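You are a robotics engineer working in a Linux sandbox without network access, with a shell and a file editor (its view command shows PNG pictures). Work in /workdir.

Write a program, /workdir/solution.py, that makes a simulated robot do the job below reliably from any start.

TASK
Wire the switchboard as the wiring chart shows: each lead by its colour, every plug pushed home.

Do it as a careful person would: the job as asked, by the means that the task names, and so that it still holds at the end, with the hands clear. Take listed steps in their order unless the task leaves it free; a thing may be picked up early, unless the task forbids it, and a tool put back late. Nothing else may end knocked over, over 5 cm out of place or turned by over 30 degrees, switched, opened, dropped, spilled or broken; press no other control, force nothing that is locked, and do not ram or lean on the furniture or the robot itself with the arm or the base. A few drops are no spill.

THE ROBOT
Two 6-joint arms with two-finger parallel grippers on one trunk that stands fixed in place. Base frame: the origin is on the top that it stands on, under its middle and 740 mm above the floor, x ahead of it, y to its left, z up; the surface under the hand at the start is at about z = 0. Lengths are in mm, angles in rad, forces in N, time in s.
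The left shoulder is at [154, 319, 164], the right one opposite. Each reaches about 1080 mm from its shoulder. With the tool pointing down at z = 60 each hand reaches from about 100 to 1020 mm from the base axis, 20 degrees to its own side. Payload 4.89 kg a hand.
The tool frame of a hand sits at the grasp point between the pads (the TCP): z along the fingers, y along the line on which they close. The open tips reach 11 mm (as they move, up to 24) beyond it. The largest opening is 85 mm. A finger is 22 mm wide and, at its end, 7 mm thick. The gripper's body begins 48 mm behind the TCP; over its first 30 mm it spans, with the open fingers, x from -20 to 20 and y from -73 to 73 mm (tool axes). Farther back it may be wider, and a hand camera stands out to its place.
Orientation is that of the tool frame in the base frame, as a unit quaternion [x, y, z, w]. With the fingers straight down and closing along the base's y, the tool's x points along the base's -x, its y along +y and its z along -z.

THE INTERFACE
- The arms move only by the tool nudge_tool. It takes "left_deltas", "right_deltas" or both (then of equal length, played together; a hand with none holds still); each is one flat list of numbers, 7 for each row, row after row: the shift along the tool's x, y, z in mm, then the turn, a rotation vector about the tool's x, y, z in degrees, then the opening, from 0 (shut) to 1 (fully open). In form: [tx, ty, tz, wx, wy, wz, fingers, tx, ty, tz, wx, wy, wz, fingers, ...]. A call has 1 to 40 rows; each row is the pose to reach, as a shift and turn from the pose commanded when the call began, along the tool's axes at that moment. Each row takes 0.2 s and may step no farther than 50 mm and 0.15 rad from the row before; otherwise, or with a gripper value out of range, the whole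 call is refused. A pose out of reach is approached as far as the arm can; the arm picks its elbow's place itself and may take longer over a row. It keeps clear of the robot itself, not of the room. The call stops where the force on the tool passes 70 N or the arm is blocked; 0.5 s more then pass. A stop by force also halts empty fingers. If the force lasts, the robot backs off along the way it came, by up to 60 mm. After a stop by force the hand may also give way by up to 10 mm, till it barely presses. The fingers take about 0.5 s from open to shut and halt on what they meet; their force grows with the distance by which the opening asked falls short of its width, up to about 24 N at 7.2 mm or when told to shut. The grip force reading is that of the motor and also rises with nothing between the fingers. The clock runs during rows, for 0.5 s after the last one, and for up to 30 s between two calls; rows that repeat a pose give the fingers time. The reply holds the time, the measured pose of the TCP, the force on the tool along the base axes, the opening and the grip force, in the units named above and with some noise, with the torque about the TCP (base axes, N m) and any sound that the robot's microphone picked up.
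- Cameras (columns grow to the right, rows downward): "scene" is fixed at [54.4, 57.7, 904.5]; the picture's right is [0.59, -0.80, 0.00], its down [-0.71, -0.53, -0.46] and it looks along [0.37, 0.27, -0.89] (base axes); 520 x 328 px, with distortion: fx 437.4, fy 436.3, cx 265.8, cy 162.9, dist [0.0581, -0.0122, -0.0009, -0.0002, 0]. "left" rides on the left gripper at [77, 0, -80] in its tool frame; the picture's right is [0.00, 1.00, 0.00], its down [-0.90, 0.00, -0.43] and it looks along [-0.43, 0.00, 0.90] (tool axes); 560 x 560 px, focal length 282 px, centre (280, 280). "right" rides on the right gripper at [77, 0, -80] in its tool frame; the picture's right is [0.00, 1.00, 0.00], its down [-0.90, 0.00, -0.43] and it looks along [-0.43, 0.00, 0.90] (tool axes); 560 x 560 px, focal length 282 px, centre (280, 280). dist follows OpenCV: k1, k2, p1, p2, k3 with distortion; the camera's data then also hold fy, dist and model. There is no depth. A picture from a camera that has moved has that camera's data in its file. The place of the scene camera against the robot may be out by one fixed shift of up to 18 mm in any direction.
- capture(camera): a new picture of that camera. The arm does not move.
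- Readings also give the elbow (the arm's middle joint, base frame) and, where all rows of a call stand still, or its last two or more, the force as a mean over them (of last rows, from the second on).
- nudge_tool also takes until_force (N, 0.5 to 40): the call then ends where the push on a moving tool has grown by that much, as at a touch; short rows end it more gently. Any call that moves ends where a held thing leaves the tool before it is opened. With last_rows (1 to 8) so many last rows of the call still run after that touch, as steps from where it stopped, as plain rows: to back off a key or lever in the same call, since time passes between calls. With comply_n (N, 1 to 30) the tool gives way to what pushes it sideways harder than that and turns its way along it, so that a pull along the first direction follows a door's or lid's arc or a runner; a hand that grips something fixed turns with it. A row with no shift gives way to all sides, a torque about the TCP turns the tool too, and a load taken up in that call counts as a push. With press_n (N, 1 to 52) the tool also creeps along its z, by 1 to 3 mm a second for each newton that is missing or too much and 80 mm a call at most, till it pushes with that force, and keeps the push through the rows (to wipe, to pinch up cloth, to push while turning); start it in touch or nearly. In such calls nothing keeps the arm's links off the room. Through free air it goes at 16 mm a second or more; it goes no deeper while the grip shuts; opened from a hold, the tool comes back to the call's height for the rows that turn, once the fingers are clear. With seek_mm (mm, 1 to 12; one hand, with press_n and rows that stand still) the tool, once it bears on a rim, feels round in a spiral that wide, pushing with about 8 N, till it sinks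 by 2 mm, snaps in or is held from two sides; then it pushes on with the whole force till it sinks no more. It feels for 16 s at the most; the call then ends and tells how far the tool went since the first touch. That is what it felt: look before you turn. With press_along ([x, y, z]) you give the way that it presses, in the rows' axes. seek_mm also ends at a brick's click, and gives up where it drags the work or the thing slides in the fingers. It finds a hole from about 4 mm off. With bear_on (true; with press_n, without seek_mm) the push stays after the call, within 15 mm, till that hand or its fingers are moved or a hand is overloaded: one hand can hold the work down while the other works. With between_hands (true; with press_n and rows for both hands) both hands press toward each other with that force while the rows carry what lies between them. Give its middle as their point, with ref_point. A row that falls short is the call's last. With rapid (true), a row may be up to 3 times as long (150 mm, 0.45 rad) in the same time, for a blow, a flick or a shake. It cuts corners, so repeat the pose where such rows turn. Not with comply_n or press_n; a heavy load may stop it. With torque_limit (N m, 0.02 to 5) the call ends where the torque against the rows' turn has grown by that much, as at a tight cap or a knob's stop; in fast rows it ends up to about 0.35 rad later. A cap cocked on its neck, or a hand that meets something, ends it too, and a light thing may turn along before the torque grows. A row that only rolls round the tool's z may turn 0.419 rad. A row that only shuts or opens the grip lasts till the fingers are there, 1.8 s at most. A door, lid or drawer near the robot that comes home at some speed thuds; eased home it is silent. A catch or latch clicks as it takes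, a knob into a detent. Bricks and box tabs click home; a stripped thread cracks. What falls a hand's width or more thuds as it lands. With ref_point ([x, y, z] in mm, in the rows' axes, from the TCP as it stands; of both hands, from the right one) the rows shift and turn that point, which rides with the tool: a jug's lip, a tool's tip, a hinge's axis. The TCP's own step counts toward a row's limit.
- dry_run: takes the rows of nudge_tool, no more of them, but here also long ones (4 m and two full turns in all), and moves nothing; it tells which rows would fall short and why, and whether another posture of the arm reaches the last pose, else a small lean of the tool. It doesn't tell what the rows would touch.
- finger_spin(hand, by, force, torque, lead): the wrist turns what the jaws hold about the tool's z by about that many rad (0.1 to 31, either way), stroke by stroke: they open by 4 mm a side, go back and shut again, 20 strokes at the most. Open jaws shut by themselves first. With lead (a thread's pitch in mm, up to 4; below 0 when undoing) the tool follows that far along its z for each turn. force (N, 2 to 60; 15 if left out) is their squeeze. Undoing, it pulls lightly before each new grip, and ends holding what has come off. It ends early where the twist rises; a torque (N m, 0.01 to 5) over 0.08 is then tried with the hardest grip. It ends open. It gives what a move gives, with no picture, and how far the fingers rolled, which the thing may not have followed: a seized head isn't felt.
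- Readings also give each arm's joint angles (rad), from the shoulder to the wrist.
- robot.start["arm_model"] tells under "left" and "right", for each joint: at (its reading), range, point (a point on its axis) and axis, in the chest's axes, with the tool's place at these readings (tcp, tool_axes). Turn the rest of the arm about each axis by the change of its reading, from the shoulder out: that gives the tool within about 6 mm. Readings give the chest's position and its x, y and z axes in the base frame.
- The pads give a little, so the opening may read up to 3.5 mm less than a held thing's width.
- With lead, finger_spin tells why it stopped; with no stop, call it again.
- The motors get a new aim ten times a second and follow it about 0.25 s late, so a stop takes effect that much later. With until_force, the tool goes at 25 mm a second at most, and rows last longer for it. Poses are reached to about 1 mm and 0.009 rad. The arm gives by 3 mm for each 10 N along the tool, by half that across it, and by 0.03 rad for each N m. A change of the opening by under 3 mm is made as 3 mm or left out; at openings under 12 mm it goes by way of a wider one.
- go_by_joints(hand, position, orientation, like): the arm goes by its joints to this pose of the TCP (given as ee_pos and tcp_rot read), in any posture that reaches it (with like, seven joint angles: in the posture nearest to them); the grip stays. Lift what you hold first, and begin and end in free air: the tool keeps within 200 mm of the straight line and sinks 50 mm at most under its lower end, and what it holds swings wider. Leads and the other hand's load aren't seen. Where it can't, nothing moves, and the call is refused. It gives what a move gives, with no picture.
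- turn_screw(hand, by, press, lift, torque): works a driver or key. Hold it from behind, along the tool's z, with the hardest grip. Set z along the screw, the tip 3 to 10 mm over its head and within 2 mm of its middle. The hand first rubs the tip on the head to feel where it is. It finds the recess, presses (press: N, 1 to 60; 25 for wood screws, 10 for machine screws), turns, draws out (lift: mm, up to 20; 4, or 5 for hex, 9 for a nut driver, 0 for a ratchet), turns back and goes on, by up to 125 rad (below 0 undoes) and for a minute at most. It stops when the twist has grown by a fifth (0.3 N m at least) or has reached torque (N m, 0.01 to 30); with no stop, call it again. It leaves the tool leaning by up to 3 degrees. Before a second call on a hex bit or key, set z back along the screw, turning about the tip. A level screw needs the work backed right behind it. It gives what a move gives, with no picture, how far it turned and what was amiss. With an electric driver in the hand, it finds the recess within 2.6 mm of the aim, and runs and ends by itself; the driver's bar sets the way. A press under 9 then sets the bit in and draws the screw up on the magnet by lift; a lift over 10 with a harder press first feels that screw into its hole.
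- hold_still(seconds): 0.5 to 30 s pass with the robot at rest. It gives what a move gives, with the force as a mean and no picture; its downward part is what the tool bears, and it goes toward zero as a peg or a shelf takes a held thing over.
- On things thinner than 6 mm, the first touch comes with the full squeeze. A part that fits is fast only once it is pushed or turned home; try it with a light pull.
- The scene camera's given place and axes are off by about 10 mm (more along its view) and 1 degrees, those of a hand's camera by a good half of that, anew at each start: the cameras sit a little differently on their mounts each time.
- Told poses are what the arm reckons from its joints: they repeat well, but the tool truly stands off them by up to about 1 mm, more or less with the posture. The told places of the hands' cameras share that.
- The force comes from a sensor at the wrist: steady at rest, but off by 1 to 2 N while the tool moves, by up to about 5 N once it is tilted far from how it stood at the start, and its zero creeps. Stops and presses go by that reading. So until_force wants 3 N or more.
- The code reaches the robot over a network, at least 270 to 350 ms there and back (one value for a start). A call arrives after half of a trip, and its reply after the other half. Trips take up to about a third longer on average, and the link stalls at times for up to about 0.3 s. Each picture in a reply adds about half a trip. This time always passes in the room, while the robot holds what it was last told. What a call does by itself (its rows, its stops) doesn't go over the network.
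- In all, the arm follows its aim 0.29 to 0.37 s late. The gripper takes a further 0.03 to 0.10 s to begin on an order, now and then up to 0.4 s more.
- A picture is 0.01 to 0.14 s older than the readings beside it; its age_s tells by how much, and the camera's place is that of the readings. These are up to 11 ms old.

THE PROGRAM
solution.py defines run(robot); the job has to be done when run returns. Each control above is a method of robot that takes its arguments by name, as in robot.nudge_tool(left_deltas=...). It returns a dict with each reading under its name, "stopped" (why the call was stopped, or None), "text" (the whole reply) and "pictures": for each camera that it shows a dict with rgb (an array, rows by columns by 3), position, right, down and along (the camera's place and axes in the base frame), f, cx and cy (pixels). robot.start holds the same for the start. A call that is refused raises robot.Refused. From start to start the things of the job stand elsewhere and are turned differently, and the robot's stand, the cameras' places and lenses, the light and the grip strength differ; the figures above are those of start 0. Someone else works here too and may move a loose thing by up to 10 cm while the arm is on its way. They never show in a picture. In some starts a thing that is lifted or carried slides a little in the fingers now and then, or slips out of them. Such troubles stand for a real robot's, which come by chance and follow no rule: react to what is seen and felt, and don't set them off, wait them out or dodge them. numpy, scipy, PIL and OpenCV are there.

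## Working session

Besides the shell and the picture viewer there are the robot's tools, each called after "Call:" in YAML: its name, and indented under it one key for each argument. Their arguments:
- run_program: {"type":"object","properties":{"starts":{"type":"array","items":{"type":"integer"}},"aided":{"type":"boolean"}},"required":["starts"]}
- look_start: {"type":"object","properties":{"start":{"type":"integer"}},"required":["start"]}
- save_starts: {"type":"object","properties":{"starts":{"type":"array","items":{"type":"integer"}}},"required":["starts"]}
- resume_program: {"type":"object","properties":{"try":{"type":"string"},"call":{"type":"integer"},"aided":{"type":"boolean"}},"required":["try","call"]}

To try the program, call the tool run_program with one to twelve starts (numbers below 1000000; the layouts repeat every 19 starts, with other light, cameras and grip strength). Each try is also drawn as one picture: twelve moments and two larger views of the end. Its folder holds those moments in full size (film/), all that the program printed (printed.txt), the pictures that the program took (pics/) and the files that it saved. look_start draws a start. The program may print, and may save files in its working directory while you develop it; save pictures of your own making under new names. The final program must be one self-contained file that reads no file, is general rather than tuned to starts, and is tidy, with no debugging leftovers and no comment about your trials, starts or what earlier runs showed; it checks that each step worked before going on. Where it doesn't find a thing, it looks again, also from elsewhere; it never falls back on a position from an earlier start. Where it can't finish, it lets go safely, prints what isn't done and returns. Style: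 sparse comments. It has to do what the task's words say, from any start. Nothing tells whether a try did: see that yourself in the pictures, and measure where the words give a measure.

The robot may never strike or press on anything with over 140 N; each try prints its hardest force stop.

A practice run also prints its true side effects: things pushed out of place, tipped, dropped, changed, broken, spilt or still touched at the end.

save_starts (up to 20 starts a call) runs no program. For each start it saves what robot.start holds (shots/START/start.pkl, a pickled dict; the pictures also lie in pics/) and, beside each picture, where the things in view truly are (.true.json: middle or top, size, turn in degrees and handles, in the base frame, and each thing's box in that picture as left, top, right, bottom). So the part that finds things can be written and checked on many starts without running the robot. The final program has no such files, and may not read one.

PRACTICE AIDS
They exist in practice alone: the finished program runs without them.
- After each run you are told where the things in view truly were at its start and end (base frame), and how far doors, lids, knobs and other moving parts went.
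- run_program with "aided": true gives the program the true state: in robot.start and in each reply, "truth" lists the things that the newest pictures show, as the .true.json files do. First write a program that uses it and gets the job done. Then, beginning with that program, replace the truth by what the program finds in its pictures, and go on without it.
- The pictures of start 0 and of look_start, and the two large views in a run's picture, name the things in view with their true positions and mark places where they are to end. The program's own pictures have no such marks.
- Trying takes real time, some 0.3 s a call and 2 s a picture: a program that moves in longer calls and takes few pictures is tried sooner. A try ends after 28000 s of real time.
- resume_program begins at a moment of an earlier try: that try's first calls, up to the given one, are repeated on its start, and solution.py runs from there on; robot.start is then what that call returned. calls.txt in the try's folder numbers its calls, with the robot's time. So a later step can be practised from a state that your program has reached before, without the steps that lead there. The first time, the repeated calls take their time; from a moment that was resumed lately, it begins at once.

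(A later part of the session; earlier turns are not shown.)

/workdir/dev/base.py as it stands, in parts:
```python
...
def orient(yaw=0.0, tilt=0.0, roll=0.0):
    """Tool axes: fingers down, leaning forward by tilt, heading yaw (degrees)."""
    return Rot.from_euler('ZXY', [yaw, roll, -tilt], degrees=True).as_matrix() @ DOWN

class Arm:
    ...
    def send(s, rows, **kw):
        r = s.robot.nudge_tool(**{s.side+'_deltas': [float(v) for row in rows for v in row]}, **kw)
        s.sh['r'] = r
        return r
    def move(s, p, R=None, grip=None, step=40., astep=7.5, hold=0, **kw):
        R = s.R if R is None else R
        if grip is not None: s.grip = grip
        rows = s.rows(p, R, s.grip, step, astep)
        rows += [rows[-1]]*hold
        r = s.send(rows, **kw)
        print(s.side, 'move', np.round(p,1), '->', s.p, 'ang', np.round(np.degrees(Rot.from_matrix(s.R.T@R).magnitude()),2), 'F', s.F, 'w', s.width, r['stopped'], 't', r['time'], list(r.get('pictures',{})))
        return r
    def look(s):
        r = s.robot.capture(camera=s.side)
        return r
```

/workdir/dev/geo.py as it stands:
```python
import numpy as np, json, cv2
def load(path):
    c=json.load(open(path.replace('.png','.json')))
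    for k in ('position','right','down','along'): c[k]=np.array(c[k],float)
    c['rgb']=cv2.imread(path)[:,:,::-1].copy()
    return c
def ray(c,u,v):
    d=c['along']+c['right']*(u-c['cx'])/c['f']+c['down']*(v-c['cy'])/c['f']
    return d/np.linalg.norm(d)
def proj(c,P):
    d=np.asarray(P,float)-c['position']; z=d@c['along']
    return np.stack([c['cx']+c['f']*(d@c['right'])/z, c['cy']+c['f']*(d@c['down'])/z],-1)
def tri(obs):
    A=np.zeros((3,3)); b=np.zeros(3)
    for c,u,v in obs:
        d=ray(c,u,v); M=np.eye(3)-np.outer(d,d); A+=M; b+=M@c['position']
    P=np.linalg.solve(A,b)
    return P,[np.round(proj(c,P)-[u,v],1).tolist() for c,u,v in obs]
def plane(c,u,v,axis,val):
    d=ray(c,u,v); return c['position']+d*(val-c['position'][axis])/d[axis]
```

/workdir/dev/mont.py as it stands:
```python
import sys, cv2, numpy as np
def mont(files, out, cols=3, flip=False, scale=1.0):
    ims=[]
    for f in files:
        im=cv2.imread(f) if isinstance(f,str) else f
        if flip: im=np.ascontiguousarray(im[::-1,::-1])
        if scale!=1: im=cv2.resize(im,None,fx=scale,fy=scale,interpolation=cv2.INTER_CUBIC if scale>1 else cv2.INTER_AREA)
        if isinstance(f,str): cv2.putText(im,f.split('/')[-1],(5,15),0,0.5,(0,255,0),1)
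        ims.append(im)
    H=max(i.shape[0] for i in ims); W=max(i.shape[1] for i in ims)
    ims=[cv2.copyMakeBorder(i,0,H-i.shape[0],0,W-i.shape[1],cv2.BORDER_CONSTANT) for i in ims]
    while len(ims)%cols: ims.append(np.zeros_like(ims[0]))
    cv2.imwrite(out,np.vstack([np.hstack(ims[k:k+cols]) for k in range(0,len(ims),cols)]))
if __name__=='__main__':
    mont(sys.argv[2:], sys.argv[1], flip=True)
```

View /workdir/v/m1.png

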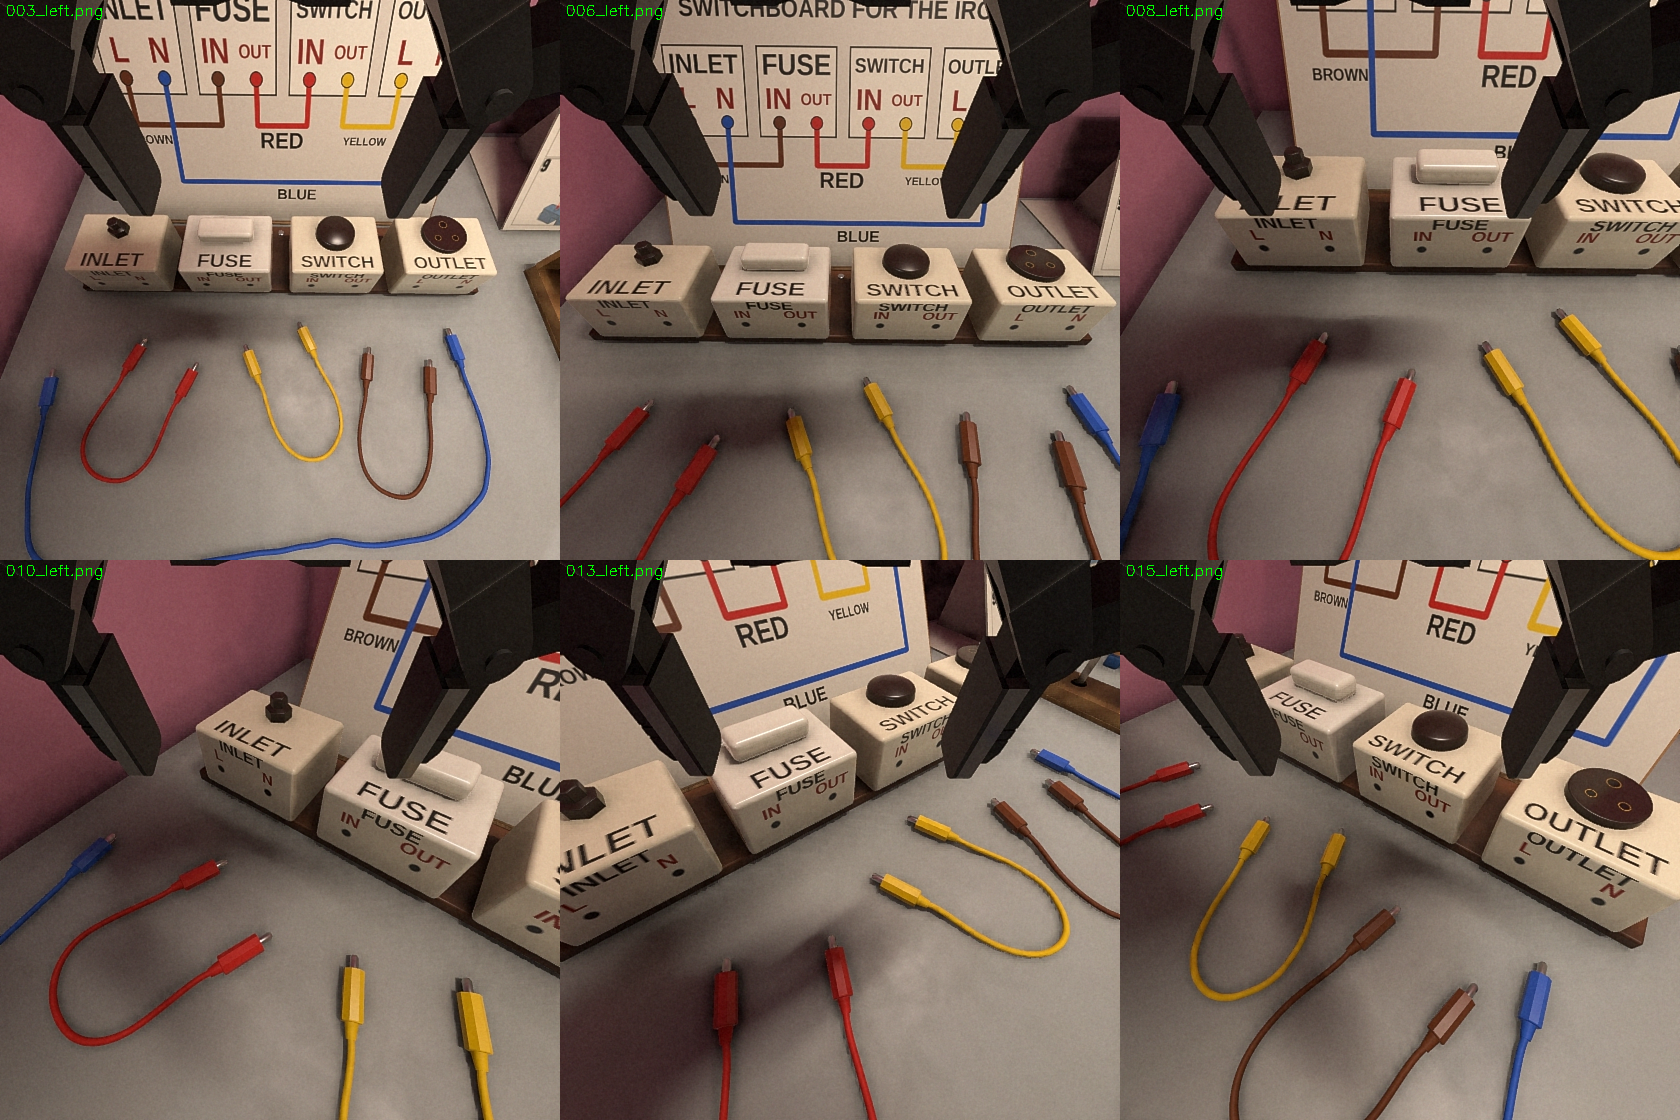

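View /workdir/v/m2.png

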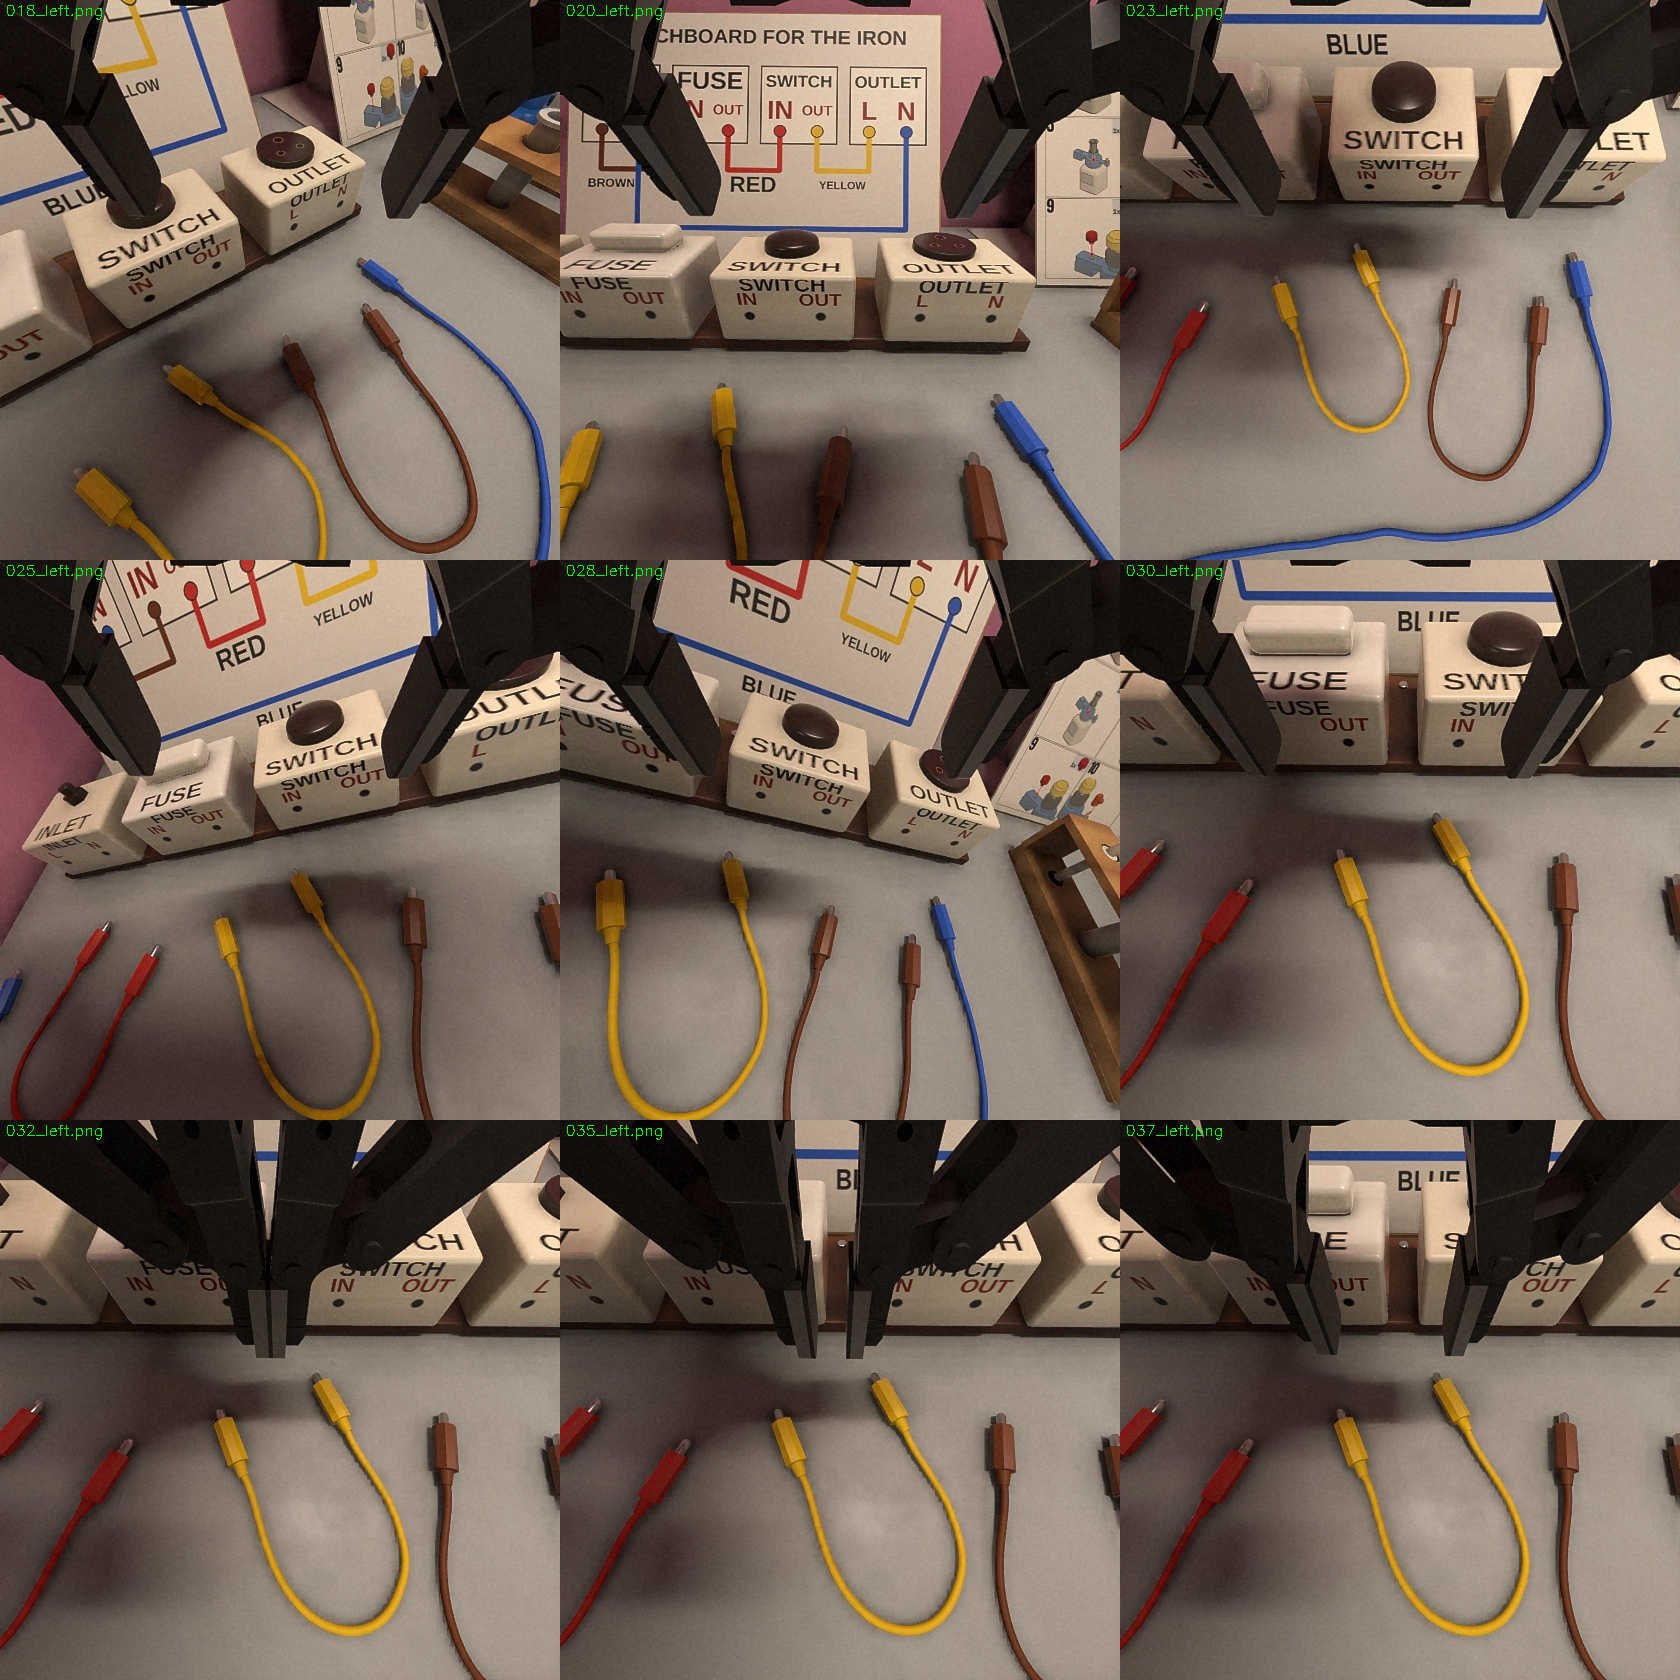

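```bash
cd /workdir; cat > dev/ba0.py <<'EOF'
import sys,glob,pickle; sys.path.insert(0,'dev')
from geo import *
from scipy.spatial.transform import Rotation as Rot
from scipy.optimize import least_squares
def dots(rgb):
    g=cv2.GaussianBlur(rgb.astype(np.float32).mean(2),(0,0),0.6)
    bg=cv2.morphologyEx(g,cv2.MORPH_CLOSE,cv2.getStructuringElement(cv2.MORPH_ELLIPSE,(21,21)))
    d=1-g/(bg+1)
    n,lab,st,cen=cv2.connectedComponentsWithStats((d>0.33).astype(np.uint8))
    out=[]
    for i in range(1,n):
        x,y,w,h,a=st[i]
        if a<8 or a>300 or x<3 or y<3 or x+w>557 or y+h>557: continue
        m=(lab[y-3:y+h+3,x-3:x+w+3]==i).astype(np.uint8)
        ys,xs=np.nonzero(m); cov=np.cov(np.vstack([xs,ys]))+np.eye(2)/12
        ev=np.linalg.eigvalsh(cov)
        if a/(4*np.pi*np.sqrt(ev.prod()))<0.9 or ev[1]/ev[0]>9: continue
        W=np.clip(d[y-3:y+h+3,x-3:x+w+3]-0.12,0,None)*cv2.dilate(m,np.ones((3,3)))
        Y,X=np.mgrid[y-3:y+h+3,x-3:x+w+3]
        out.append(((W*X).sum()/W.sum(),(W*Y).sum()/W.sum(),a))
    return np.array(out)
log=pickle.load(open(sys.argv[1]+'/log.pkl','rb'))
S0=np.array([[424,y,42.] for y in (464,414,344,294,223,173,103,53)])
obs=[];cams=[]
for st,r in log[:13]:
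    c=r['pictures']['left']; D=dots(c['rgb']); uv=proj(c,S0)
    cams.append(c)
    Rt=Rot.from_quat(st['left_tcp_rot']).as_matrix()
    print(np.round(Rt.T@(c['position']-st['left_ee_pos']),2), np.round(Rt.T@c['along'],4),np.round(Rt.T@c['right'],4), c['age_s'])
    for j,p in enumerate(uv):
        e=np.linalg.norm(D[:,:2]-p,axis=1); k=e.argmin()
        if e[k]<10: obs.append((len(cams)-1,j,D[k,0],D[k,1],D[k,2]))
print(len(obs))
def res(x,mode):
    dR=Rot.from_rotvec(x[:3]).as_matrix(); dt=x[3:6]; S=x[10:].reshape(8,3); out=[]
    for i,j,u,v,a in obs:
        c=cams[i]; M=np.stack([c['right'],c['down'],c['along']],1)
        q=dR.T@(M.T@(S[j]-c['position'])-dt)
        f=c['f']*(1+(x[6] if mode>0 else 0)); n=q[:2]/q[2]
        if mode>1: n=n*(1+x[7]*(n@n))
        out+= [f*n[0]+279.5+(x[8] if mode>2 else 0)-u, f*n[1]+279.5+(x[9] if mode>2 else 0)-v]
    return np.array(out+list(x[6:10]*1e-3))
for mode in range(4):
    s=least_squares(res,np.r_[np.zeros(10),S0.ravel()],args=(mode,),loss='soft_l1',f_scale=0.5)
    e=res(s.x,mode)[:-4].reshape(-1,2)
    print(mode,'rms',np.sqrt((e**2).mean()),'med',np.median(np.abs(e)),np.round(np.degrees(s.x[:3]),2),np.round(s.x[3:10],3))
    if mode in(0,3): print(np.round(s.x[10:].reshape(8,3),2).T)
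    if mode==0:
        for i in range(len(cams)):
            print(i,[(o[1],)+tuple(np.round(ee,1).tolist()) for o,ee in zip(obs,e) if o[0]==i])
EOF
python3 dev/ba0.py runs/004_start0
```

```text
[ 76.78   0.91 -79.64] [-0.4318 -0.0041  0.9019] [-1.0e-04  1.0e+00  4.5e-03] 0.022
[ 76.97   0.95 -79.62] [-0.431  -0.0013  0.9023] [0.     1.     0.0016] 0.044
[ 76.8    0.49 -80.19] [-0.429   0.0027  0.9033] [ 5.0e-04  1.0e+00 -2.7e-03] 0.019
[ 76.17   0.45 -80.05] [-0.429  -0.0011  0.9033] [-2.100e-03  9.999e-01  1.000e-04] 0.036
[ 77.13   1.14 -79.86] [-0.4306 -0.0025  0.9025] [-0.0017  1.      0.0019] 0.031
[ 76.19   0.87 -80.37] [-0.4303 -0.0042  0.9027] [2.0e-04 1.0e+00 4.8e-03] 0.033
[ 76.94   0.87 -79.92] [-0.4296  0.      0.903 ] [2.1e-03 1.0e+00 9.0e-04] 0.021
[ 76.66   0.68 -79.58] [-4.296e-01  1.000e-04  9.030e-01] [ 1.e-04  1.e+00 -1.e-04] 0.043
[ 76.58   0.48 -80.37] [-0.4285  0.001   0.9035] [ 7.e-04  1.e+00 -8.e-04] 0.021
[ 76.77   0.62 -80.05] [-4.287e-01  1.000e-04  9.035e-01] [ 3.e-04  1.e+00 -1.e-04] 0.048
[ 76.21   0.56 -80.12] [-4.302e-01 -3.000e-04  9.027e-01] [1.3e-03 1.0e+00 9.0e-04] 0.022
[ 76.48   0.34 -80.31] [-0.4289  0.0025  0.9033] [-3.e-04  1.e+00 -3.e-03] 0.041
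[ 76.48   0.66 -80.31] [-4.290e-01 -9.000e-04  9.033e-01] [-2.e-04  1.e+00  9.e-04] 0.03
61
0 rms 0.14943201322399474 med 0.11171730693794757 [-0.47 -0.06 -0.46] [-3.635 -1.221  9.    -0.    -0.     0.     0.   ]
[[430.95 430.9  430.83 430.74 430.67 430.64 430.39 430.38]
 [460.75 410.76 340.55 290.38 220.22 170.15 100.09  50.07]
 [ 36.49  36.52  36.65  36.85  37.    37.12  37.58  37.75]]
0 []
1 [(0, 0.2, 0.2), (1, 0.3, 0.1), (2, 0.3, 0.1), (3, 0.2, 0.1), (4, 0.1, 0.1), (5, 0.0, 0.1), (6, -0.2, 0.2), (7, -0.2, 0.2)]
2 [(0, 0.0, 0.0), (1, 0.2, -0.0), (2, 0.0, 0.0), (3, -0.0, 0.1), (4, -0.3, 0.1), (5, -0.3, 0.2)]
3 [(0, -0.2, -0.3), (1, -0.1, -0.2), (2, 0.0, -0.1), (3, 0.1, 0.1), (4, 0.1, 0.1)]
4 [(1, -0.2, -0.1), (2, -0.2, -0.1), (3, -0.2, -0.0), (4, -0.3, -0.0)]
5 [(3, -0.1, 0.2), (4, -0.1, 0.1), (5, -0.2, 0.1), (6, -0.1, 0.1), (7, -0.2, 0.1)]
6 [(4, 0.1, 0.2), (5, 0.1, 0.1), (6, -0.2, 0.2), (7, -0.1, 0.1)]
7 [(2, 0.0, -0.2), (3, 0.1, -0.2), (4, -0.0, -0.3), (5, 0.1, -0.4), (6, 0.2, -0.2), (7, 0.3, -0.2)]
8 [(2, -0.1, 0.2), (4, 0.0, 0.0), (5, 0.1, 0.0), (7, 0.2, -0.1)]
9 [(2, 0.1, 0.2), (3, 0.1, 0.2), (4, -0.0, 0.1), (5, 0.1, 0.0), (6, 0.2, -0.1)]
10 [(3, -0.1, -0.3), (4, -0.1, -0.3), (5, -0.0, -0.2), (6, -0.2, -0.2), (7, -0.2, -0.2)]
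11 [(1, 0.0, 0.1), (3, 0.1, -0.0), (4, 0.2, -0.2), (6, 0.1, -0.1)]
12 [(1, -0.2, 0.1), (2, -0.1, -0.0), (4, 0.1, -0.1), (5, 0.2, -0.1), (6, -0.0, 0.0)]
1 rms 0.1367163564746637 med 0.10806018120406691 [-0.48 -0.06 -0.46] [-3.6490e+00 -1.3100e+00  1.0097e+01 -6.0000e-03 -0.0000e+00  0.0000e+00
  0.0000e+00]
2 rms 0.13341741580585892 med 0.09767819591907312 [-0.49 -0.05 -0.47] [-3.6760e+00 -1.3420e+00  1.0406e+01 -6.0000e-03 -2.0000e-03 -0.0000e+00
  0.0000e+00]
3 rms 0.13017518645204826 med 0.09107920676927961 [-0.42 -0.05 -0.46] [-3.6150e+00 -1.4910e+00  1.0166e+01 -6.0000e-03 -1.0000e-03  1.0700e-01
 -5.8200e-01]
[[430.43 430.86 430.71 430.67 430.62 430.57 430.35 430.13]
 [460.41 410.79 340.55 290.38 220.23 170.15 100.09  50.19]
 [ 37.07  36.48  36.7   36.85  36.96  37.12  37.52  37.98]]
```

```bash
cd /workdir; cat > dev/t1.py <<'EOF'
import sys,glob,pickle; sys.path.insert(0,'dev')
from geo import *
from scipy.spatial.transform import Rotation as Rot
for i in range(19):
    s=pickle.load(open(f'shots/{i}/start.pkl','rb')); o=[]
    for side in ('left','right'):
        c=s['pictures'][side]; m=s['arm_model'][side]; Rt=np.array(m['tool_axes']).T
        o+=[np.round(Rt.T@(c['position']-np.array(m['tcp'])-s['chest position']),1), np.round(Rt.T@c['along'],3), c['f'], c.get('dist')]
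    print(i,*o)
def cal(c):
    c=dict(c); M=np.stack([c['right'],c['down'],c['along']],1)
    c['position']=c['position']+M@[-3.635,-1.221,9.]; M=M@Rot.from_rotvec([-0.47,-0.06,-0.46],degrees=True).as_matrix()
    c['right'],c['down'],c['along']=M.T; c['cx']=c['cy']=279.5; return c
ims=[]
for f in ('runs/003_start0/pics/025_left.png','runs/004_start0/pics/030_left.png','runs/003_start0/pics/020_left.png','runs/003_start0/pics/017_left.png'):
    c=cal(load(f)); h=np.radians(-11); a=np.array([np.cos(h),np.sin(h),0]); b=np.array([-a[1],a[0],0])
    U,V=np.meshgrid(np.arange(-45,35,0.0625),np.arange(-10,10,0.0625))
    P=np.array([345,158,6.])+U[...,None]*a+V[...,None]*b
    uv=proj(c,P).astype(np.float32)
    im=cv2.remap(c['rgb'],uv[...,0],uv[...,1],cv2.INTER_CUBIC)[:,:,::-1].copy()
    im=cv2.convertScaleAbs(im,alpha=1.6)
    for u in range(-45,35,5): cv2.line(im,((u+45)*16,0),((u+45)*16,20),(0,255,0)); cv2.putText(im,str(u),((u+45)*16+2,30),0,0.4,(0,255,0))
    for v in range(-10,10,2): cv2.line(im,(0,(v+10)*16),(15,(v+10)*16),(0,255,0))
    ims.append(im)
cv2.imwrite('v/m1.png',np.vstack(ims))
EOF
python3 dev/t1.py
```

```text
0 [ 76.4   0.7 -80.2] [-0.429 -0.     0.903] 282.3 None [ 76.9   1.1 -78.7] [-0.429 -0.     0.903] 282.3 None
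1 [ 77.2   0.6 -80. ] [-0.429 -0.     0.903] 282.3 None [ 77.9   0.6 -78.9] [-0.429  0.     0.903] 282.3 None
2 [ 76.8  -0.8 -80.2] [-0.43   0.     0.903] 282.3 None [ 76.3  -1.2 -79.2] [-0.43   0.     0.903] 282.3 None
3 [ 76.7  -0.8 -80.2] [-0.43  -0.     0.903] 282.3 None [ 76.1  -0.8 -78.7] [-0.431 -0.     0.903] 282.3 None
4 [ 77.5   0.6 -80. ] [-0.43   0.001  0.903] 282.3 None [ 78.3   0.7 -78.5] [-0.43   0.001  0.903] 282.3 None
5 [ 76.5  -0.6 -80. ] [-0.431 -0.     0.902] 282.3 None [ 75.7  -0.8 -78.7] [-0.431 -0.     0.902] 282.3 None
6 [ 77.1  -0.6 -80. ] [-0.429  0.001  0.903] 282.3 None [ 76.9  -1.2 -78.9] [-0.429  0.001  0.903] 282.3 None
7 [ 76.4   1.  -80.1] [-0.43  -0.     0.903] 282.3 None [ 76.9   1.4 -78.8] [-0.43  -0.     0.903] 282.3 None
8 [ 75.7  -0.3 -80.3] [-0.43   0.     0.903] 282.3 None [ 75.4   0.1 -78.9] [-0.43   0.     0.903] 282.3 None
9 [ 77.3   0.  -80. ] [-0.43  -0.     0.903] 282.3 None [ 77.8   0.3 -79.4] [-0.43  -0.     0.903] 282.3 None
10 [ 77.1   0.6 -80. ] [-0.43   0.001  0.903] 282.3 None [ 77.6   0.8 -78.7] [-0.43   0.     0.903] 282.3 None
11 [ 76.4  -0.9 -80.1] [-0.43   0.001  0.903] 282.3 None [ 75.8  -1.4 -78.4] [-0.43   0.001  0.903] 282.3 None
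12 [ 77.6   0.3 -80. ] [-0.431 -0.001  0.902] 282.3 None [ 77.9  -0.5 -79. ] [-0.431 -0.001  0.903] 282.3 None
13 [ 77.3  -0.8 -80.1] [-0.43  -0.     0.903] 282.3 None [ 76.9  -1.4 -78.7] [-0.431  0.     0.902] 282.3 None
14 [ 76.2  -0.4 -80.2] [-0.43  -0.     0.903] 282.3 None [ 76.   -0.2 -79.2] [-0.43  -0.     0.903] 282.3 None
15 [ 77.    0.9 -80. ] [-0.429 -0.001  0.903] 282.3 None [ 76.3   1.3 -76.5] [-0.43  -0.001  0.903] 282.3 None
16 [ 76.6   0.9 -80.3] [-0.43  -0.002  0.903] 282.3 None [ 77.    1.3 -79. ] [-0.43  -0.002  0.903] 282.3 None
17 [ 77.5  -0.2 -80. ] [-0.431 -0.     0.903] 282.3 None [ 77.4  -0.8 -79.2] [-0.431  0.     0.903] 282.3 None
18 [ 77.1   1.  -80.3] [-0.43  -0.     0.903] 282.3 None [ 78.2   1.1 -78.7] [-0.43   0.     0.903] 282.3 None
```

View /workdir/v/m1.png

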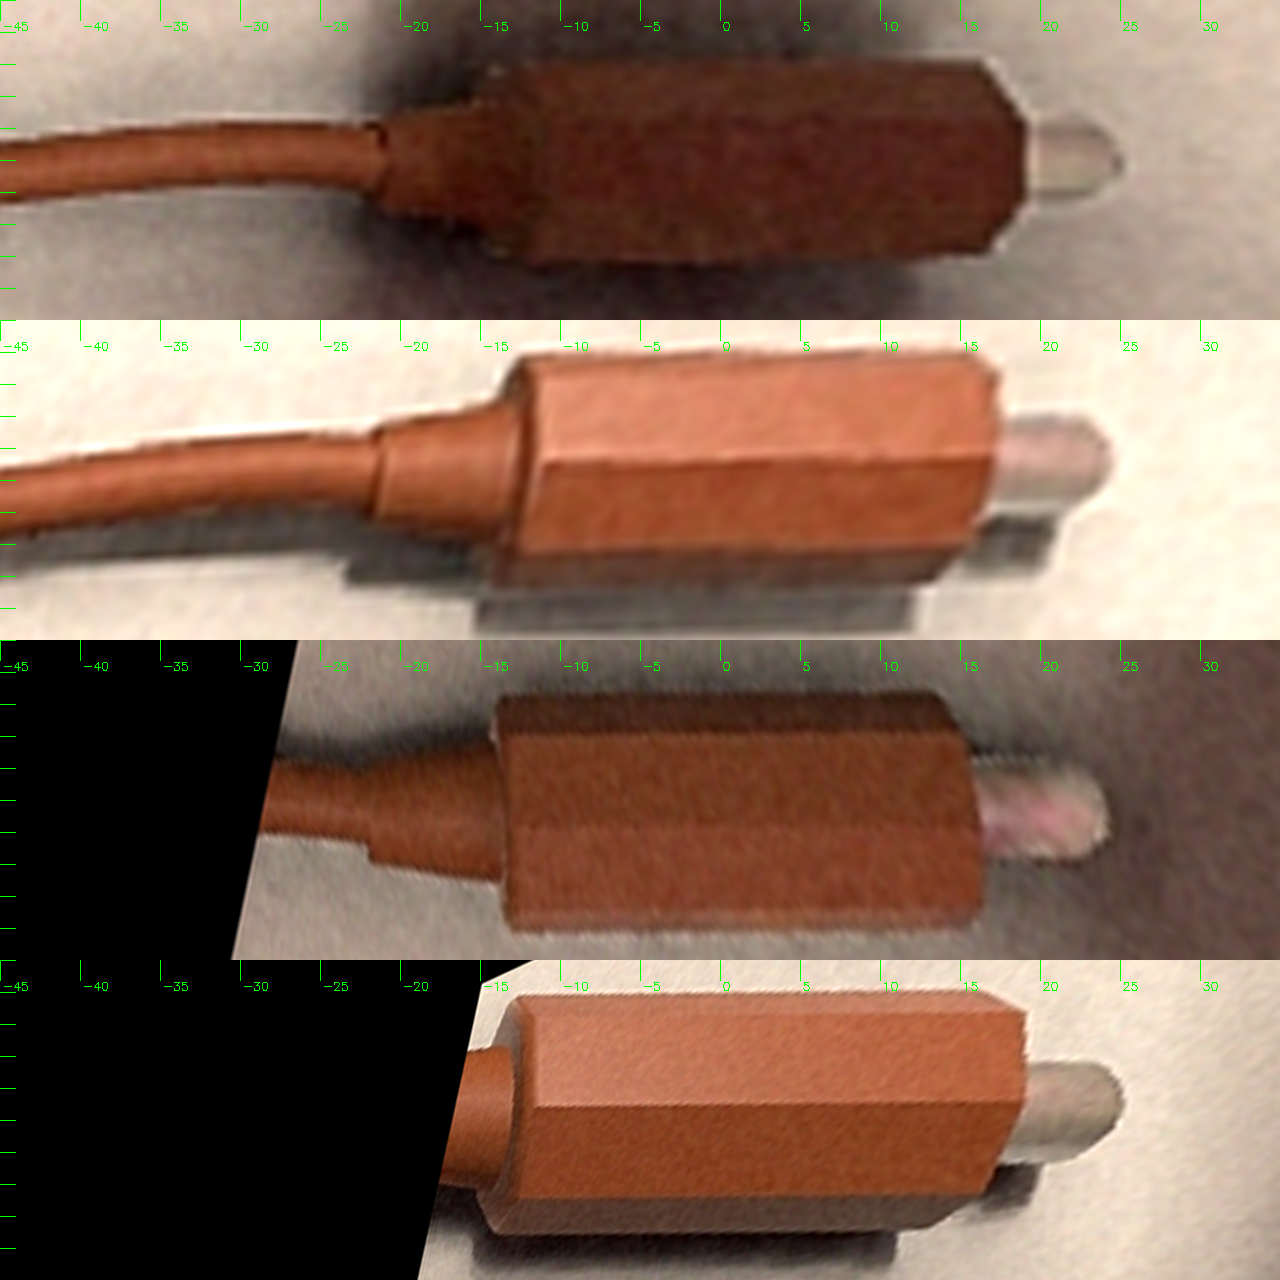

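```bash
cd /workdir; cat dev/base.py > solution.py; cat >> solution.py <<'EOF'

def run(robot):
    sh = {'r': robot.start}
    L, Rr = Arm(robot,'left',sh), Arm(robot,'right',sh)
    log=[]
    def plugs(r,col):
        return [t for t in r['truth'] if t['name']==col+' plug']
    def shot(col='yellow'):
        r=L.look(); log.append((dict(sh['r'],pictures=None), r))
        print('   shot',len(log),[(t['centre'],t['yaw'],t['tilt']) for t in plugs(r,col)])
        return r
    def extra(r):
        print('   ',[l for l in r['text'].split('\n') if not l.startswith(('left_','right_','chest','time','left joints','right joints'))], r['left_finger_force'])
    Rr.move([350,-200,330], orient())
    def pick(t,col):
        h=t['yaw']+90; a=np.array([np.cos(np.radians(h)),np.sin(np.radians(h)),0]); c=np.array(t['centre'])-3*a
        L.move([c[0],c[1],70], orient(h), grip=0.28); shot(col)
        L.move([c[0],c[1],32], orient(h))
        r=L.move([c[0],c[1],18], orient(h), step=2, until_force=4); extra(r); shot(col)
        L.move(L.p+[0,0,1.5], orient(h))
        r=L.move(L.p, orient(h), grip=0); extra(r); shot(col)
        z=L.p[2]
        L.move(L.p+[0,0,40]); shot(col)
        return z-6
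    def insert(y,dz,col):
        L.move([385,y,37.3+dz+10], orient(0), step=20); shot(col)
        L.move([400,y,37.3+dz], orient(0), step=20); shot(col)
        r=L.move([418,y,37.3+dz], orient(0), step=1, until_force=4); extra(r); print(L.F); shot(col)
        r=L.send([[0,0,0,0,0,0,0]]*8, press_n=20, press_along=[-1,0,0]); extra(r); print(L.p,L.F); shot(col)
        r=L.move(L.p+[-4,0,0], step=0.5, until_force=4); extra(r); shot(col)
        L.move(L.p,grip=0.28,hold=2); shot(col)
        L.move(L.p+[0,0,60]); shot(col)
        L.move([340,y,200],orient(0),grip=1); return shot(col)
    L.move([370,260,260], orient()); r=shot()
    t=min(plugs(r,'yellow'),key=lambda t:t['centre'][1])
    dz=pick(t,'yellow'); r=insert(100,dz,'yellow')
    t=min(plugs(r,'yellow'),key=lambda t:t['centre'][2])
    dz=pick(t,'yellow'); r=insert(170,dz,'yellow')
    pickle.dump(log, open('log.pkl','wb'))
EOF
```

```text
(no output)
```

Call:
run_program:
  starts: [0]
  aided: true

```text
start 0: the program ran to its end; ended at 70 s after 55 calls; force stops 0; side effects: none; picture: runs/005_start0/film.png
truly, at the start (base frame, mm): brown lead middle [267.0, 139.0, 3.0]; brown plug middle [345.0, 158.0, 6.0], turned -101.0 degrees; brown plug middle [331.0, 91.0, 6.0], turned -101.0 degrees; red lead middle [274.0, 415.0, 3.0]; red plug middle [353.0, 418.0, 6.0], turned -113.0 degrees; red plug middle [327.0, 356.0, 6.0], turned -113.0 degrees; yellow lead middle [295.0, 226.0, 3.0]; yellow plug middle [347.0, 286.0, 6.0], turned -66.0 degrees; yellow plug middle [375.0, 224.0, 6.0], turned -66.0 degrees; blue lead middle [215.0, 264.0, 2.0]; blue plug middle [316.0, 502.0, 6.0], turned -84.0 degrees; blue plug middle [367.0, 55.0, 6.0], turned -83.0 degrees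; pump plunger middle [430.0, -95.0, 60.0], turned -90.0 degrees; pump barrel middle [360.0, -95.0, 52.0], turned -90.0 degrees; dip tube middle [285.0, -95.0, 57.0], turned -90.0 degrees; starch bottle middle [310.0, -245.0, 64.0], turned -90.0 degrees
truly, at the end (base frame, mm): brown lead middle [267.0, 139.0, 3.0]; brown plug middle [345.0, 158.0, 7.0], turned -101.0 degrees; brown plug middle [331.0, 91.0, 6.0], turned -101.0 degrees; red lead middle [274.0, 415.0, 3.0]; red plug middle [353.0, 418.0, 6.0], turned -113.0 degrees; red plug middle [327.0, 356.0, 6.0], turned -113.0 degrees; yellow lead middle [345.0, 135.0, 31.0]; yellow plug middle [417.0, 170.0, 36.0], turned -90.0 degrees; yellow plug middle [417.0, 100.0, 36.0], turned -90.0 degrees; blue lead middle [215.0, 264.0, 2.0]; blue plug middle [316.0, 502.0, 6.0], turned -84.0 degrees; blue plug middle [367.0, 55.0, 6.0], turned -83.0 degrees; starch bottle middle [310.0, -245.0, 64.0], turned -90.0 degrees; dip tube middle [285.0, -95.0, 57.0], turned -90.0 degrees; pump barrel middle [360.0, -95.0, 52.0], turned -90.0 degrees; pump plunger middle [430.0, -95.0, 60.0], turned -90.0 degrees
 hand): the force on the tool changed by as much as was asked; the commanded pose now lies on the row's line, as far along as the tool got"] 0.1
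   shot 15 [([342.0, 241.0, 7.0], -29.0, 90), ([417.0, 100.0, 36.0], -90.0, 90)]
left move [340.9 238.2  26.6] -> [340.8 238.2  26. ] ang 0.27 F [-0.2  0.7  0.2] w 24.0 None t 45.8 []
left move [340.8 238.2  26. ] -> [340.9 238.3  26.1] ang 0.52 F [-0.3  0.5  0.3] w 12.5 None t 47.0 []
    [] 24.0
   shot 16 [([342.0, 241.0, 7.0], -29.0, 89), ([417.0, 100.0, 36.0], -90.0, 90)]
left move [340.9 238.3  66.1] -> [340.4 238.5  66.6] ang 0.0 F [ 0.  -0.1 -0.5] w 12.5 None t 48.7 []
   shot 17 [([341.0, 241.0, 47.0], -29.0, 89), ([417.0, 100.0, 36.0], -90.0, 90)]
left move [385.  170.   67.4] -> [385.1 169.6  67.7] ang 0.34 F [-0.7 -0.6 -0.7] w 12.7 None t 51.9 []
   shot 18 [([388.0, 170.0, 48.0], -90.0, 89), ([417.0, 100.0, 36.0], -90.0, 90)]
left move [400.  170.   57.4] -> [400.  170.2  57.4] ang 0.38 F [-0.3 -0.3 -0.4] w 12.7 None t 53.6 []
   shot 19 [([402.0, 171.0, 38.0], -90.0, 90), ([417.0, 100.0, 36.0], -90.0, 90)]
left move [418.  170.   57.4] -> [405.9 169.6  56.1] ang 0.23 F [-0.9 -0.2 -0.4] w 12.5 stopped in row 9 (left hand): the force on the tool changed by as much as was asked; the commanded pose now lies on the row's line, as far along as the tool got t 56.7 []
    ["stopped in row 9 (left hand): the force on the tool changed by as much as was asked; the commanded pose now lies on the row's line, as far along as the tool got"] 23.4
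[-0.9 -0.2 -0.4]
   shot 20 [([408.0, 170.0, 36.0], -90.0, 89), ([417.0, 100.0, 36.0], -90.0, 90)]
    ['heard: snap'] 23.5
[414.4 169.8  56.1] [-11.4   0.1  -0.8]
   shot 21 [([417.0, 170.0, 37.0], -90.0, 88), ([417.0, 100.0, 36.0], -90.0, 90)]
left move [410.4 169.8  56.1] -> [414.2 169.8  56. ] ang 0.47 F [-0.1 -0.3 -3.4] w 12.5 None t 63.1 []
    [] 23.5
   shot 22 [([417.0, 170.0, 36.0], -90.0, 89), ([417.0, 100.0, 36.0], -90.0, 90)]
left move [414.2 169.8  56. ] -> [414.2 169.7  57.2] ang 0.0 F [-0.2  0.  -0.2] w 24.0 None t 65.5 []
   shot 23 [([417.0, 170.0, 36.0], -90.0, 89), ([417.0, 100.0, 36.0], -90.0, 90)]
left move [414.2 169.7 117.2] -> [414.3 169.7 117.4] ang 0.11 F [ 0.1  0.3 -0.6] w 24.0 None t 67.4 []
   shot 24 [([417.0, 170.0, 36.0], -90.0, 89), ([417.0, 100.0, 36.0], -90.0, 90)]
left move [340 170 200] -> [340.3 169.9 199.9] ang 0.16 F [0.2 0.  0.1] w 85.2 None t 69.5 []
   shot 25 [([417.0, 170.0, 36.0], -90.0, 89), ([417.0, 100.0, 36.0], -90.0, 90)]
```

```bash
cd /workdir; cat runs/005*/printed.txt | cut -c1-400
```

```text
right move [ 350 -200  330] -> [ 349.7 -200.2  329.7] ang 0.26 F [ 0.9 -0.1  0.2] w 85.2 None t 2.0 []
left move [370 260 260] -> [369.3 259.8 260. ] ang 0.38 F [ 0.2  0.6 -0.4] w 85.2 None t 4.2 []
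   shot 1 [([347.0, 286.0, 6.0], -66.0, 90), ([375.0, 224.0, 6.0], -66.0, 90)]
left move [372.3 222.8  70. ] -> [373.  222.3  70.1] ang 0.4 F [-0.6 -0.1  1.3] w 24.0 None t 6.7 []
   shot 2 [([347.0, 286.0, 6.0], -66.0, 90), ([375.0, 224.0, 6.0], -66.0, 90)]
left move [372.3 222.8  32. ] -> [371.7 223.2  32. ] ang 0.49 F [-0.1  0.5  0.1] w 24.0 None t 8.4 []
left move [372.3 222.8  18. ] -> [373.1 222.9  25. ] ang 0.33 F [-0.1 -0.2  0.9] w 23.5 stopped in row 6 (left hand): the force on the tool changed by as much as was asked; the commanded pose now lies on the row's line, as far along as the tool got t 10.5 []
    ["stopped in row 6 (left hand): the force on the tool changed by as much as was asked; the commanded pose now lies on the row's line, as far along as the tool got"] 0.0
   shot 3 [([347.0, 286.0, 6.0], -66.0, 90), ([375.0, 224.0, 6.0], -66.0, 90)]
left move [373.1 222.9  26.5] -> [372.7 222.8  26.8] ang 0.48 F [-0.1 -0.2  0.1] w 24.0 None t 12.2 []
left move [372.7 222.8  26.8] -> [372.5 222.8  26.6] ang 0.51 F [-0.1  0.4  0. ] w 12.0 None t 14.0 []
    [] 23.9
   shot 4 [([347.0, 286.0, 6.0], -66.0, 90), ([375.0, 224.0, 6.0], -66.0, 91)]
left move [372.5 222.8  66.6] -> [372.2 222.8  66.4] ang 0.11 F [ 0.1 -0.2 -0.3] w 12.0 None t 15.7 []
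   shot 5 [([346.0, 289.0, 7.0], -65.0, 90), ([375.0, 224.0, 46.0], -66.0, 91)]
left move [385.  100.   67.9] -> [385.7  99.8  68.6] ang 0.26 F [-0.5 -0.1 -0.8] w 12.0 None t 18.6 []
   shot 6 [([339.0, 245.0, 7.0], -35.0, 90), ([388.0, 100.0, 48.0], -90.0, 90)]
left move [400.  100.   57.9] -> [400.  100.7  57.8] ang 0.54 F [0.  0.2 0.3] w 12.0 None t 20.4 []
   shot 7 [([340.0, 244.0, 7.0], -34.0, 90), ([402.0, 101.0, 37.0], -90.0, 90)]
left move [418.  100.   57.9] -> [405.6  99.9  56.5] ang 0.38 F [-0.5 -0.5 -0.7] w 12.0 stopped in row 9 (left hand): the force on the tool changed by as much as was asked; the commanded pose now lies on the row's line, as far along as the tool got t 23.6 []
    ["stopped in row 9 (left hand): the force on the tool changed by as much as was asked; the commanded pose now lies on the row's line, as far along as the tool got"] 24.3
[-0.5 -0.5 -0.7]
   shot 8 [([341.0, 242.0, 7.0], -32.0, 90), ([408.0, 100.0, 36.0], -90.0, 90)]
    ['heard: snap'] 23.9
[414.3  99.5  56.9] [-16.6  -1.8   0.5]
   shot 9 [([342.0, 241.0, 7.0], -29.0, 90), ([417.0, 100.0, 36.0], -90.0, 89)]
left move [410.3  99.5  56.9] -> [414.2  99.5  56.8] ang 0.46 F [-5.3 -1.9 -2. ] w 12.0 None t 29.8 []
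    [] 23.3
   shot 10 [([342.0, 241.0, 7.0], -29.0, 90), ([417.0, 100.0, 36.0], -90.0, 90)]
left move [414.2  99.5  56.8] -> [414.2  99.5  56.7] ang 0.0 F [0.1 0.  0. ] w 24.0 None t 32.6 []
   shot 11 [([342.0, 241.0, 7.0], -29.0, 90), ([417.0, 100.0, 36.0], -90.0, 90)]
left move [414.2  99.5 116.7] -> [416.  100.5 117.5] ang 0.32 F [-0.1 -0.1  0. ] w 24.0 None t 34.7 []
   shot 12 [([342.0, 241.0, 7.0], -29.0, 90), ([417.0, 100.0, 36.0], -90.0, 90)]
left move [340 100 200] -> [339.6 100.  200.1] ang 0.43 F [ 0.4  0.  -0.7] w 84.7 None t 36.8 []
   shot 13 [([342.0, 241.0, 7.0], -29.0, 90), ([417.0, 100.0, 36.0], -90.0, 90)]
left move [340.5 238.4  70. ] -> [340.3 237.8  69.5] ang 0.48 F [ 0.4 -0.1  0.2] w 24.0 None t 40.1 []
   shot 14 [([342.0, 241.0, 7.0], -29.0, 90), ([417.0, 100.0, 36.0], -90.0, 90)]
left move [340.5 238.4  32. ] -> [340.7 238.3  31.8] ang 0.33 F [-0.2  0.4  0.4] w 24.0 None t 41.9 []
left move [340.5 238.4  18. ] -> [340.9 238.2  25.1] ang 0.27 F [-0.2  0.8  1. ] w 24.0 stopped in row 6 (left hand): the force on the tool changed by as much as was asked; the commanded pose now lies on the row's line, as far along as the tool got t 44.0 []
    ["stopped in row 6 (left hand): the force on the tool changed by as much as was asked; the commanded pose now lies on the row's line, as far along as the tool got"] 0.1
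   shot 15 [([342.0, 241.0, 7.0], -29.0, 90), ([417.0, 100.0, 36.0], -90.0, 90)]
left move [340.9 238.2  26.6] -> [340.8 238.2  26. ] ang 0.27 F [-0.2  0.7  0.2] w 24.0 None t 45.8 []
left move [340.8 238.2  26. ] -> [340.9 238.3  26.1] ang 0.52 F [-0.3  0.5  0.3] w 12.5 None t 47.0 []
    [] 24.0
   shot 16 [([342.0, 241.0, 7.0], -29.0, 89), ([417.0, 100.0, 36.0], -90.0, 90)]
left move [340.9 238.3  66.1] -> [340.4 238.5  66.6] ang 0.0 F [ 0.  -0.1 -0.5] w 12.5 None t 48.7 []
   shot 17 [([341.0, 241.0, 47.0], -29.0, 89), ([417.0, 100.0, 36.0], -90.0, 90)]
left move [385.  170.   67.4] -> [385.1 169.6  67.7] ang 0.34 F [-0.7 -0.6 -0.7] w 12.7 None t 51.9 []
   shot 18 [([388.0, 170.0, 48.0], -90.0, 89), ([417.0, 100.0, 36.0], -90.0, 90)]
left move [400.  170.   57.4] -> [400.  170.2  57.4] ang 0.38 F [-0.3 -0.3 -0.4] w 12.7 None t 53.6 []
   shot 19 [([402.0, 171.0, 38.0], -90.0, 90), ([417.0, 100.0, 36.0], -90.0, 90)]
left move [418.  170.   57.4] -> [405.9 169.6  56.1] ang 0.23 F [-0.9 -0.2 -0.4] w 12.5 stopped in row 9 (left hand): the force on the tool changed by as much as was asked; the commanded pose now lies on the row's line, as far along as the tool got t 56.7 []
    ["stopped in row 9 (left hand): the force on the tool changed by as much as was asked; the commanded pose now lies on the row's line, as far along as the tool got"] 23.4
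[-0.9 -0.2 -0.4]
   shot 20 [([408.0, 170.0, 36.0], -90.0, 89), ([417.0, 100.0, 36.0], -90.0, 90)]
    ['heard: snap'] 23.5
[414.4 169.8  56.1] [-11.4   0.1  -0.8]
   shot 21 [([417.0, 170.0, 37.0], -90.0, 88), ([417.0, 100.0, 36.0], -90.0, 90)]
left move [410.4 169.8  56.1] -> [414.2 169.8  56. ] ang 0.47 F [-0.1 -0.3 -3.4] w 12.5 None t 63.1 []
    [] 23.5
   shot 22 [([417.0, 170.0, 36.0], -90.0, 89), ([417.0, 100.0, 36.0], -90.0, 90)]
left move [414.2 169.8  56. ] -> [414.2 169.7  57.2] ang 0.0 F [-0.2  0.  -0.2] w 24.0 None t 65.5 []
   shot 23 [([417.0, 170.0, 36.0], -90.0, 89), ([417.0, 100.0, 36.0], -90.0, 90)]
left move [414.2 169.7 117.2] -> [414.3 169.7 117.4] ang 0.11 F [ 0.1  0.3 -0.6] w 24.0 None t 67.4 []
   shot 24 [([417.0, 170.0, 36.0], -90.0, 89), ([417.0, 100.0, 36.0], -90.0, 90)]
left move [340 170 200] -> [340.3 169.9 199.9] ang 0.16 F [0.2 0.  0.1] w 85.2 None t 69.5 []
   shot 25 [([417.0, 170.0, 36.0], -90.0, 89), ([417.0, 100.0, 36.0], -90.0, 90)]
```

```bash
cd /workdir; P=runs/005_start0/pics; F=($(ls $P/*_left.png)); python3 dev/mont.py v/m1.png ${F[3]} ${F[4]} ${F[7]} ${F[8]} ${F[9]} ${F[12]} ${F[13]} ${F[14]} ${F[25]}
```

```text
(no output)
```

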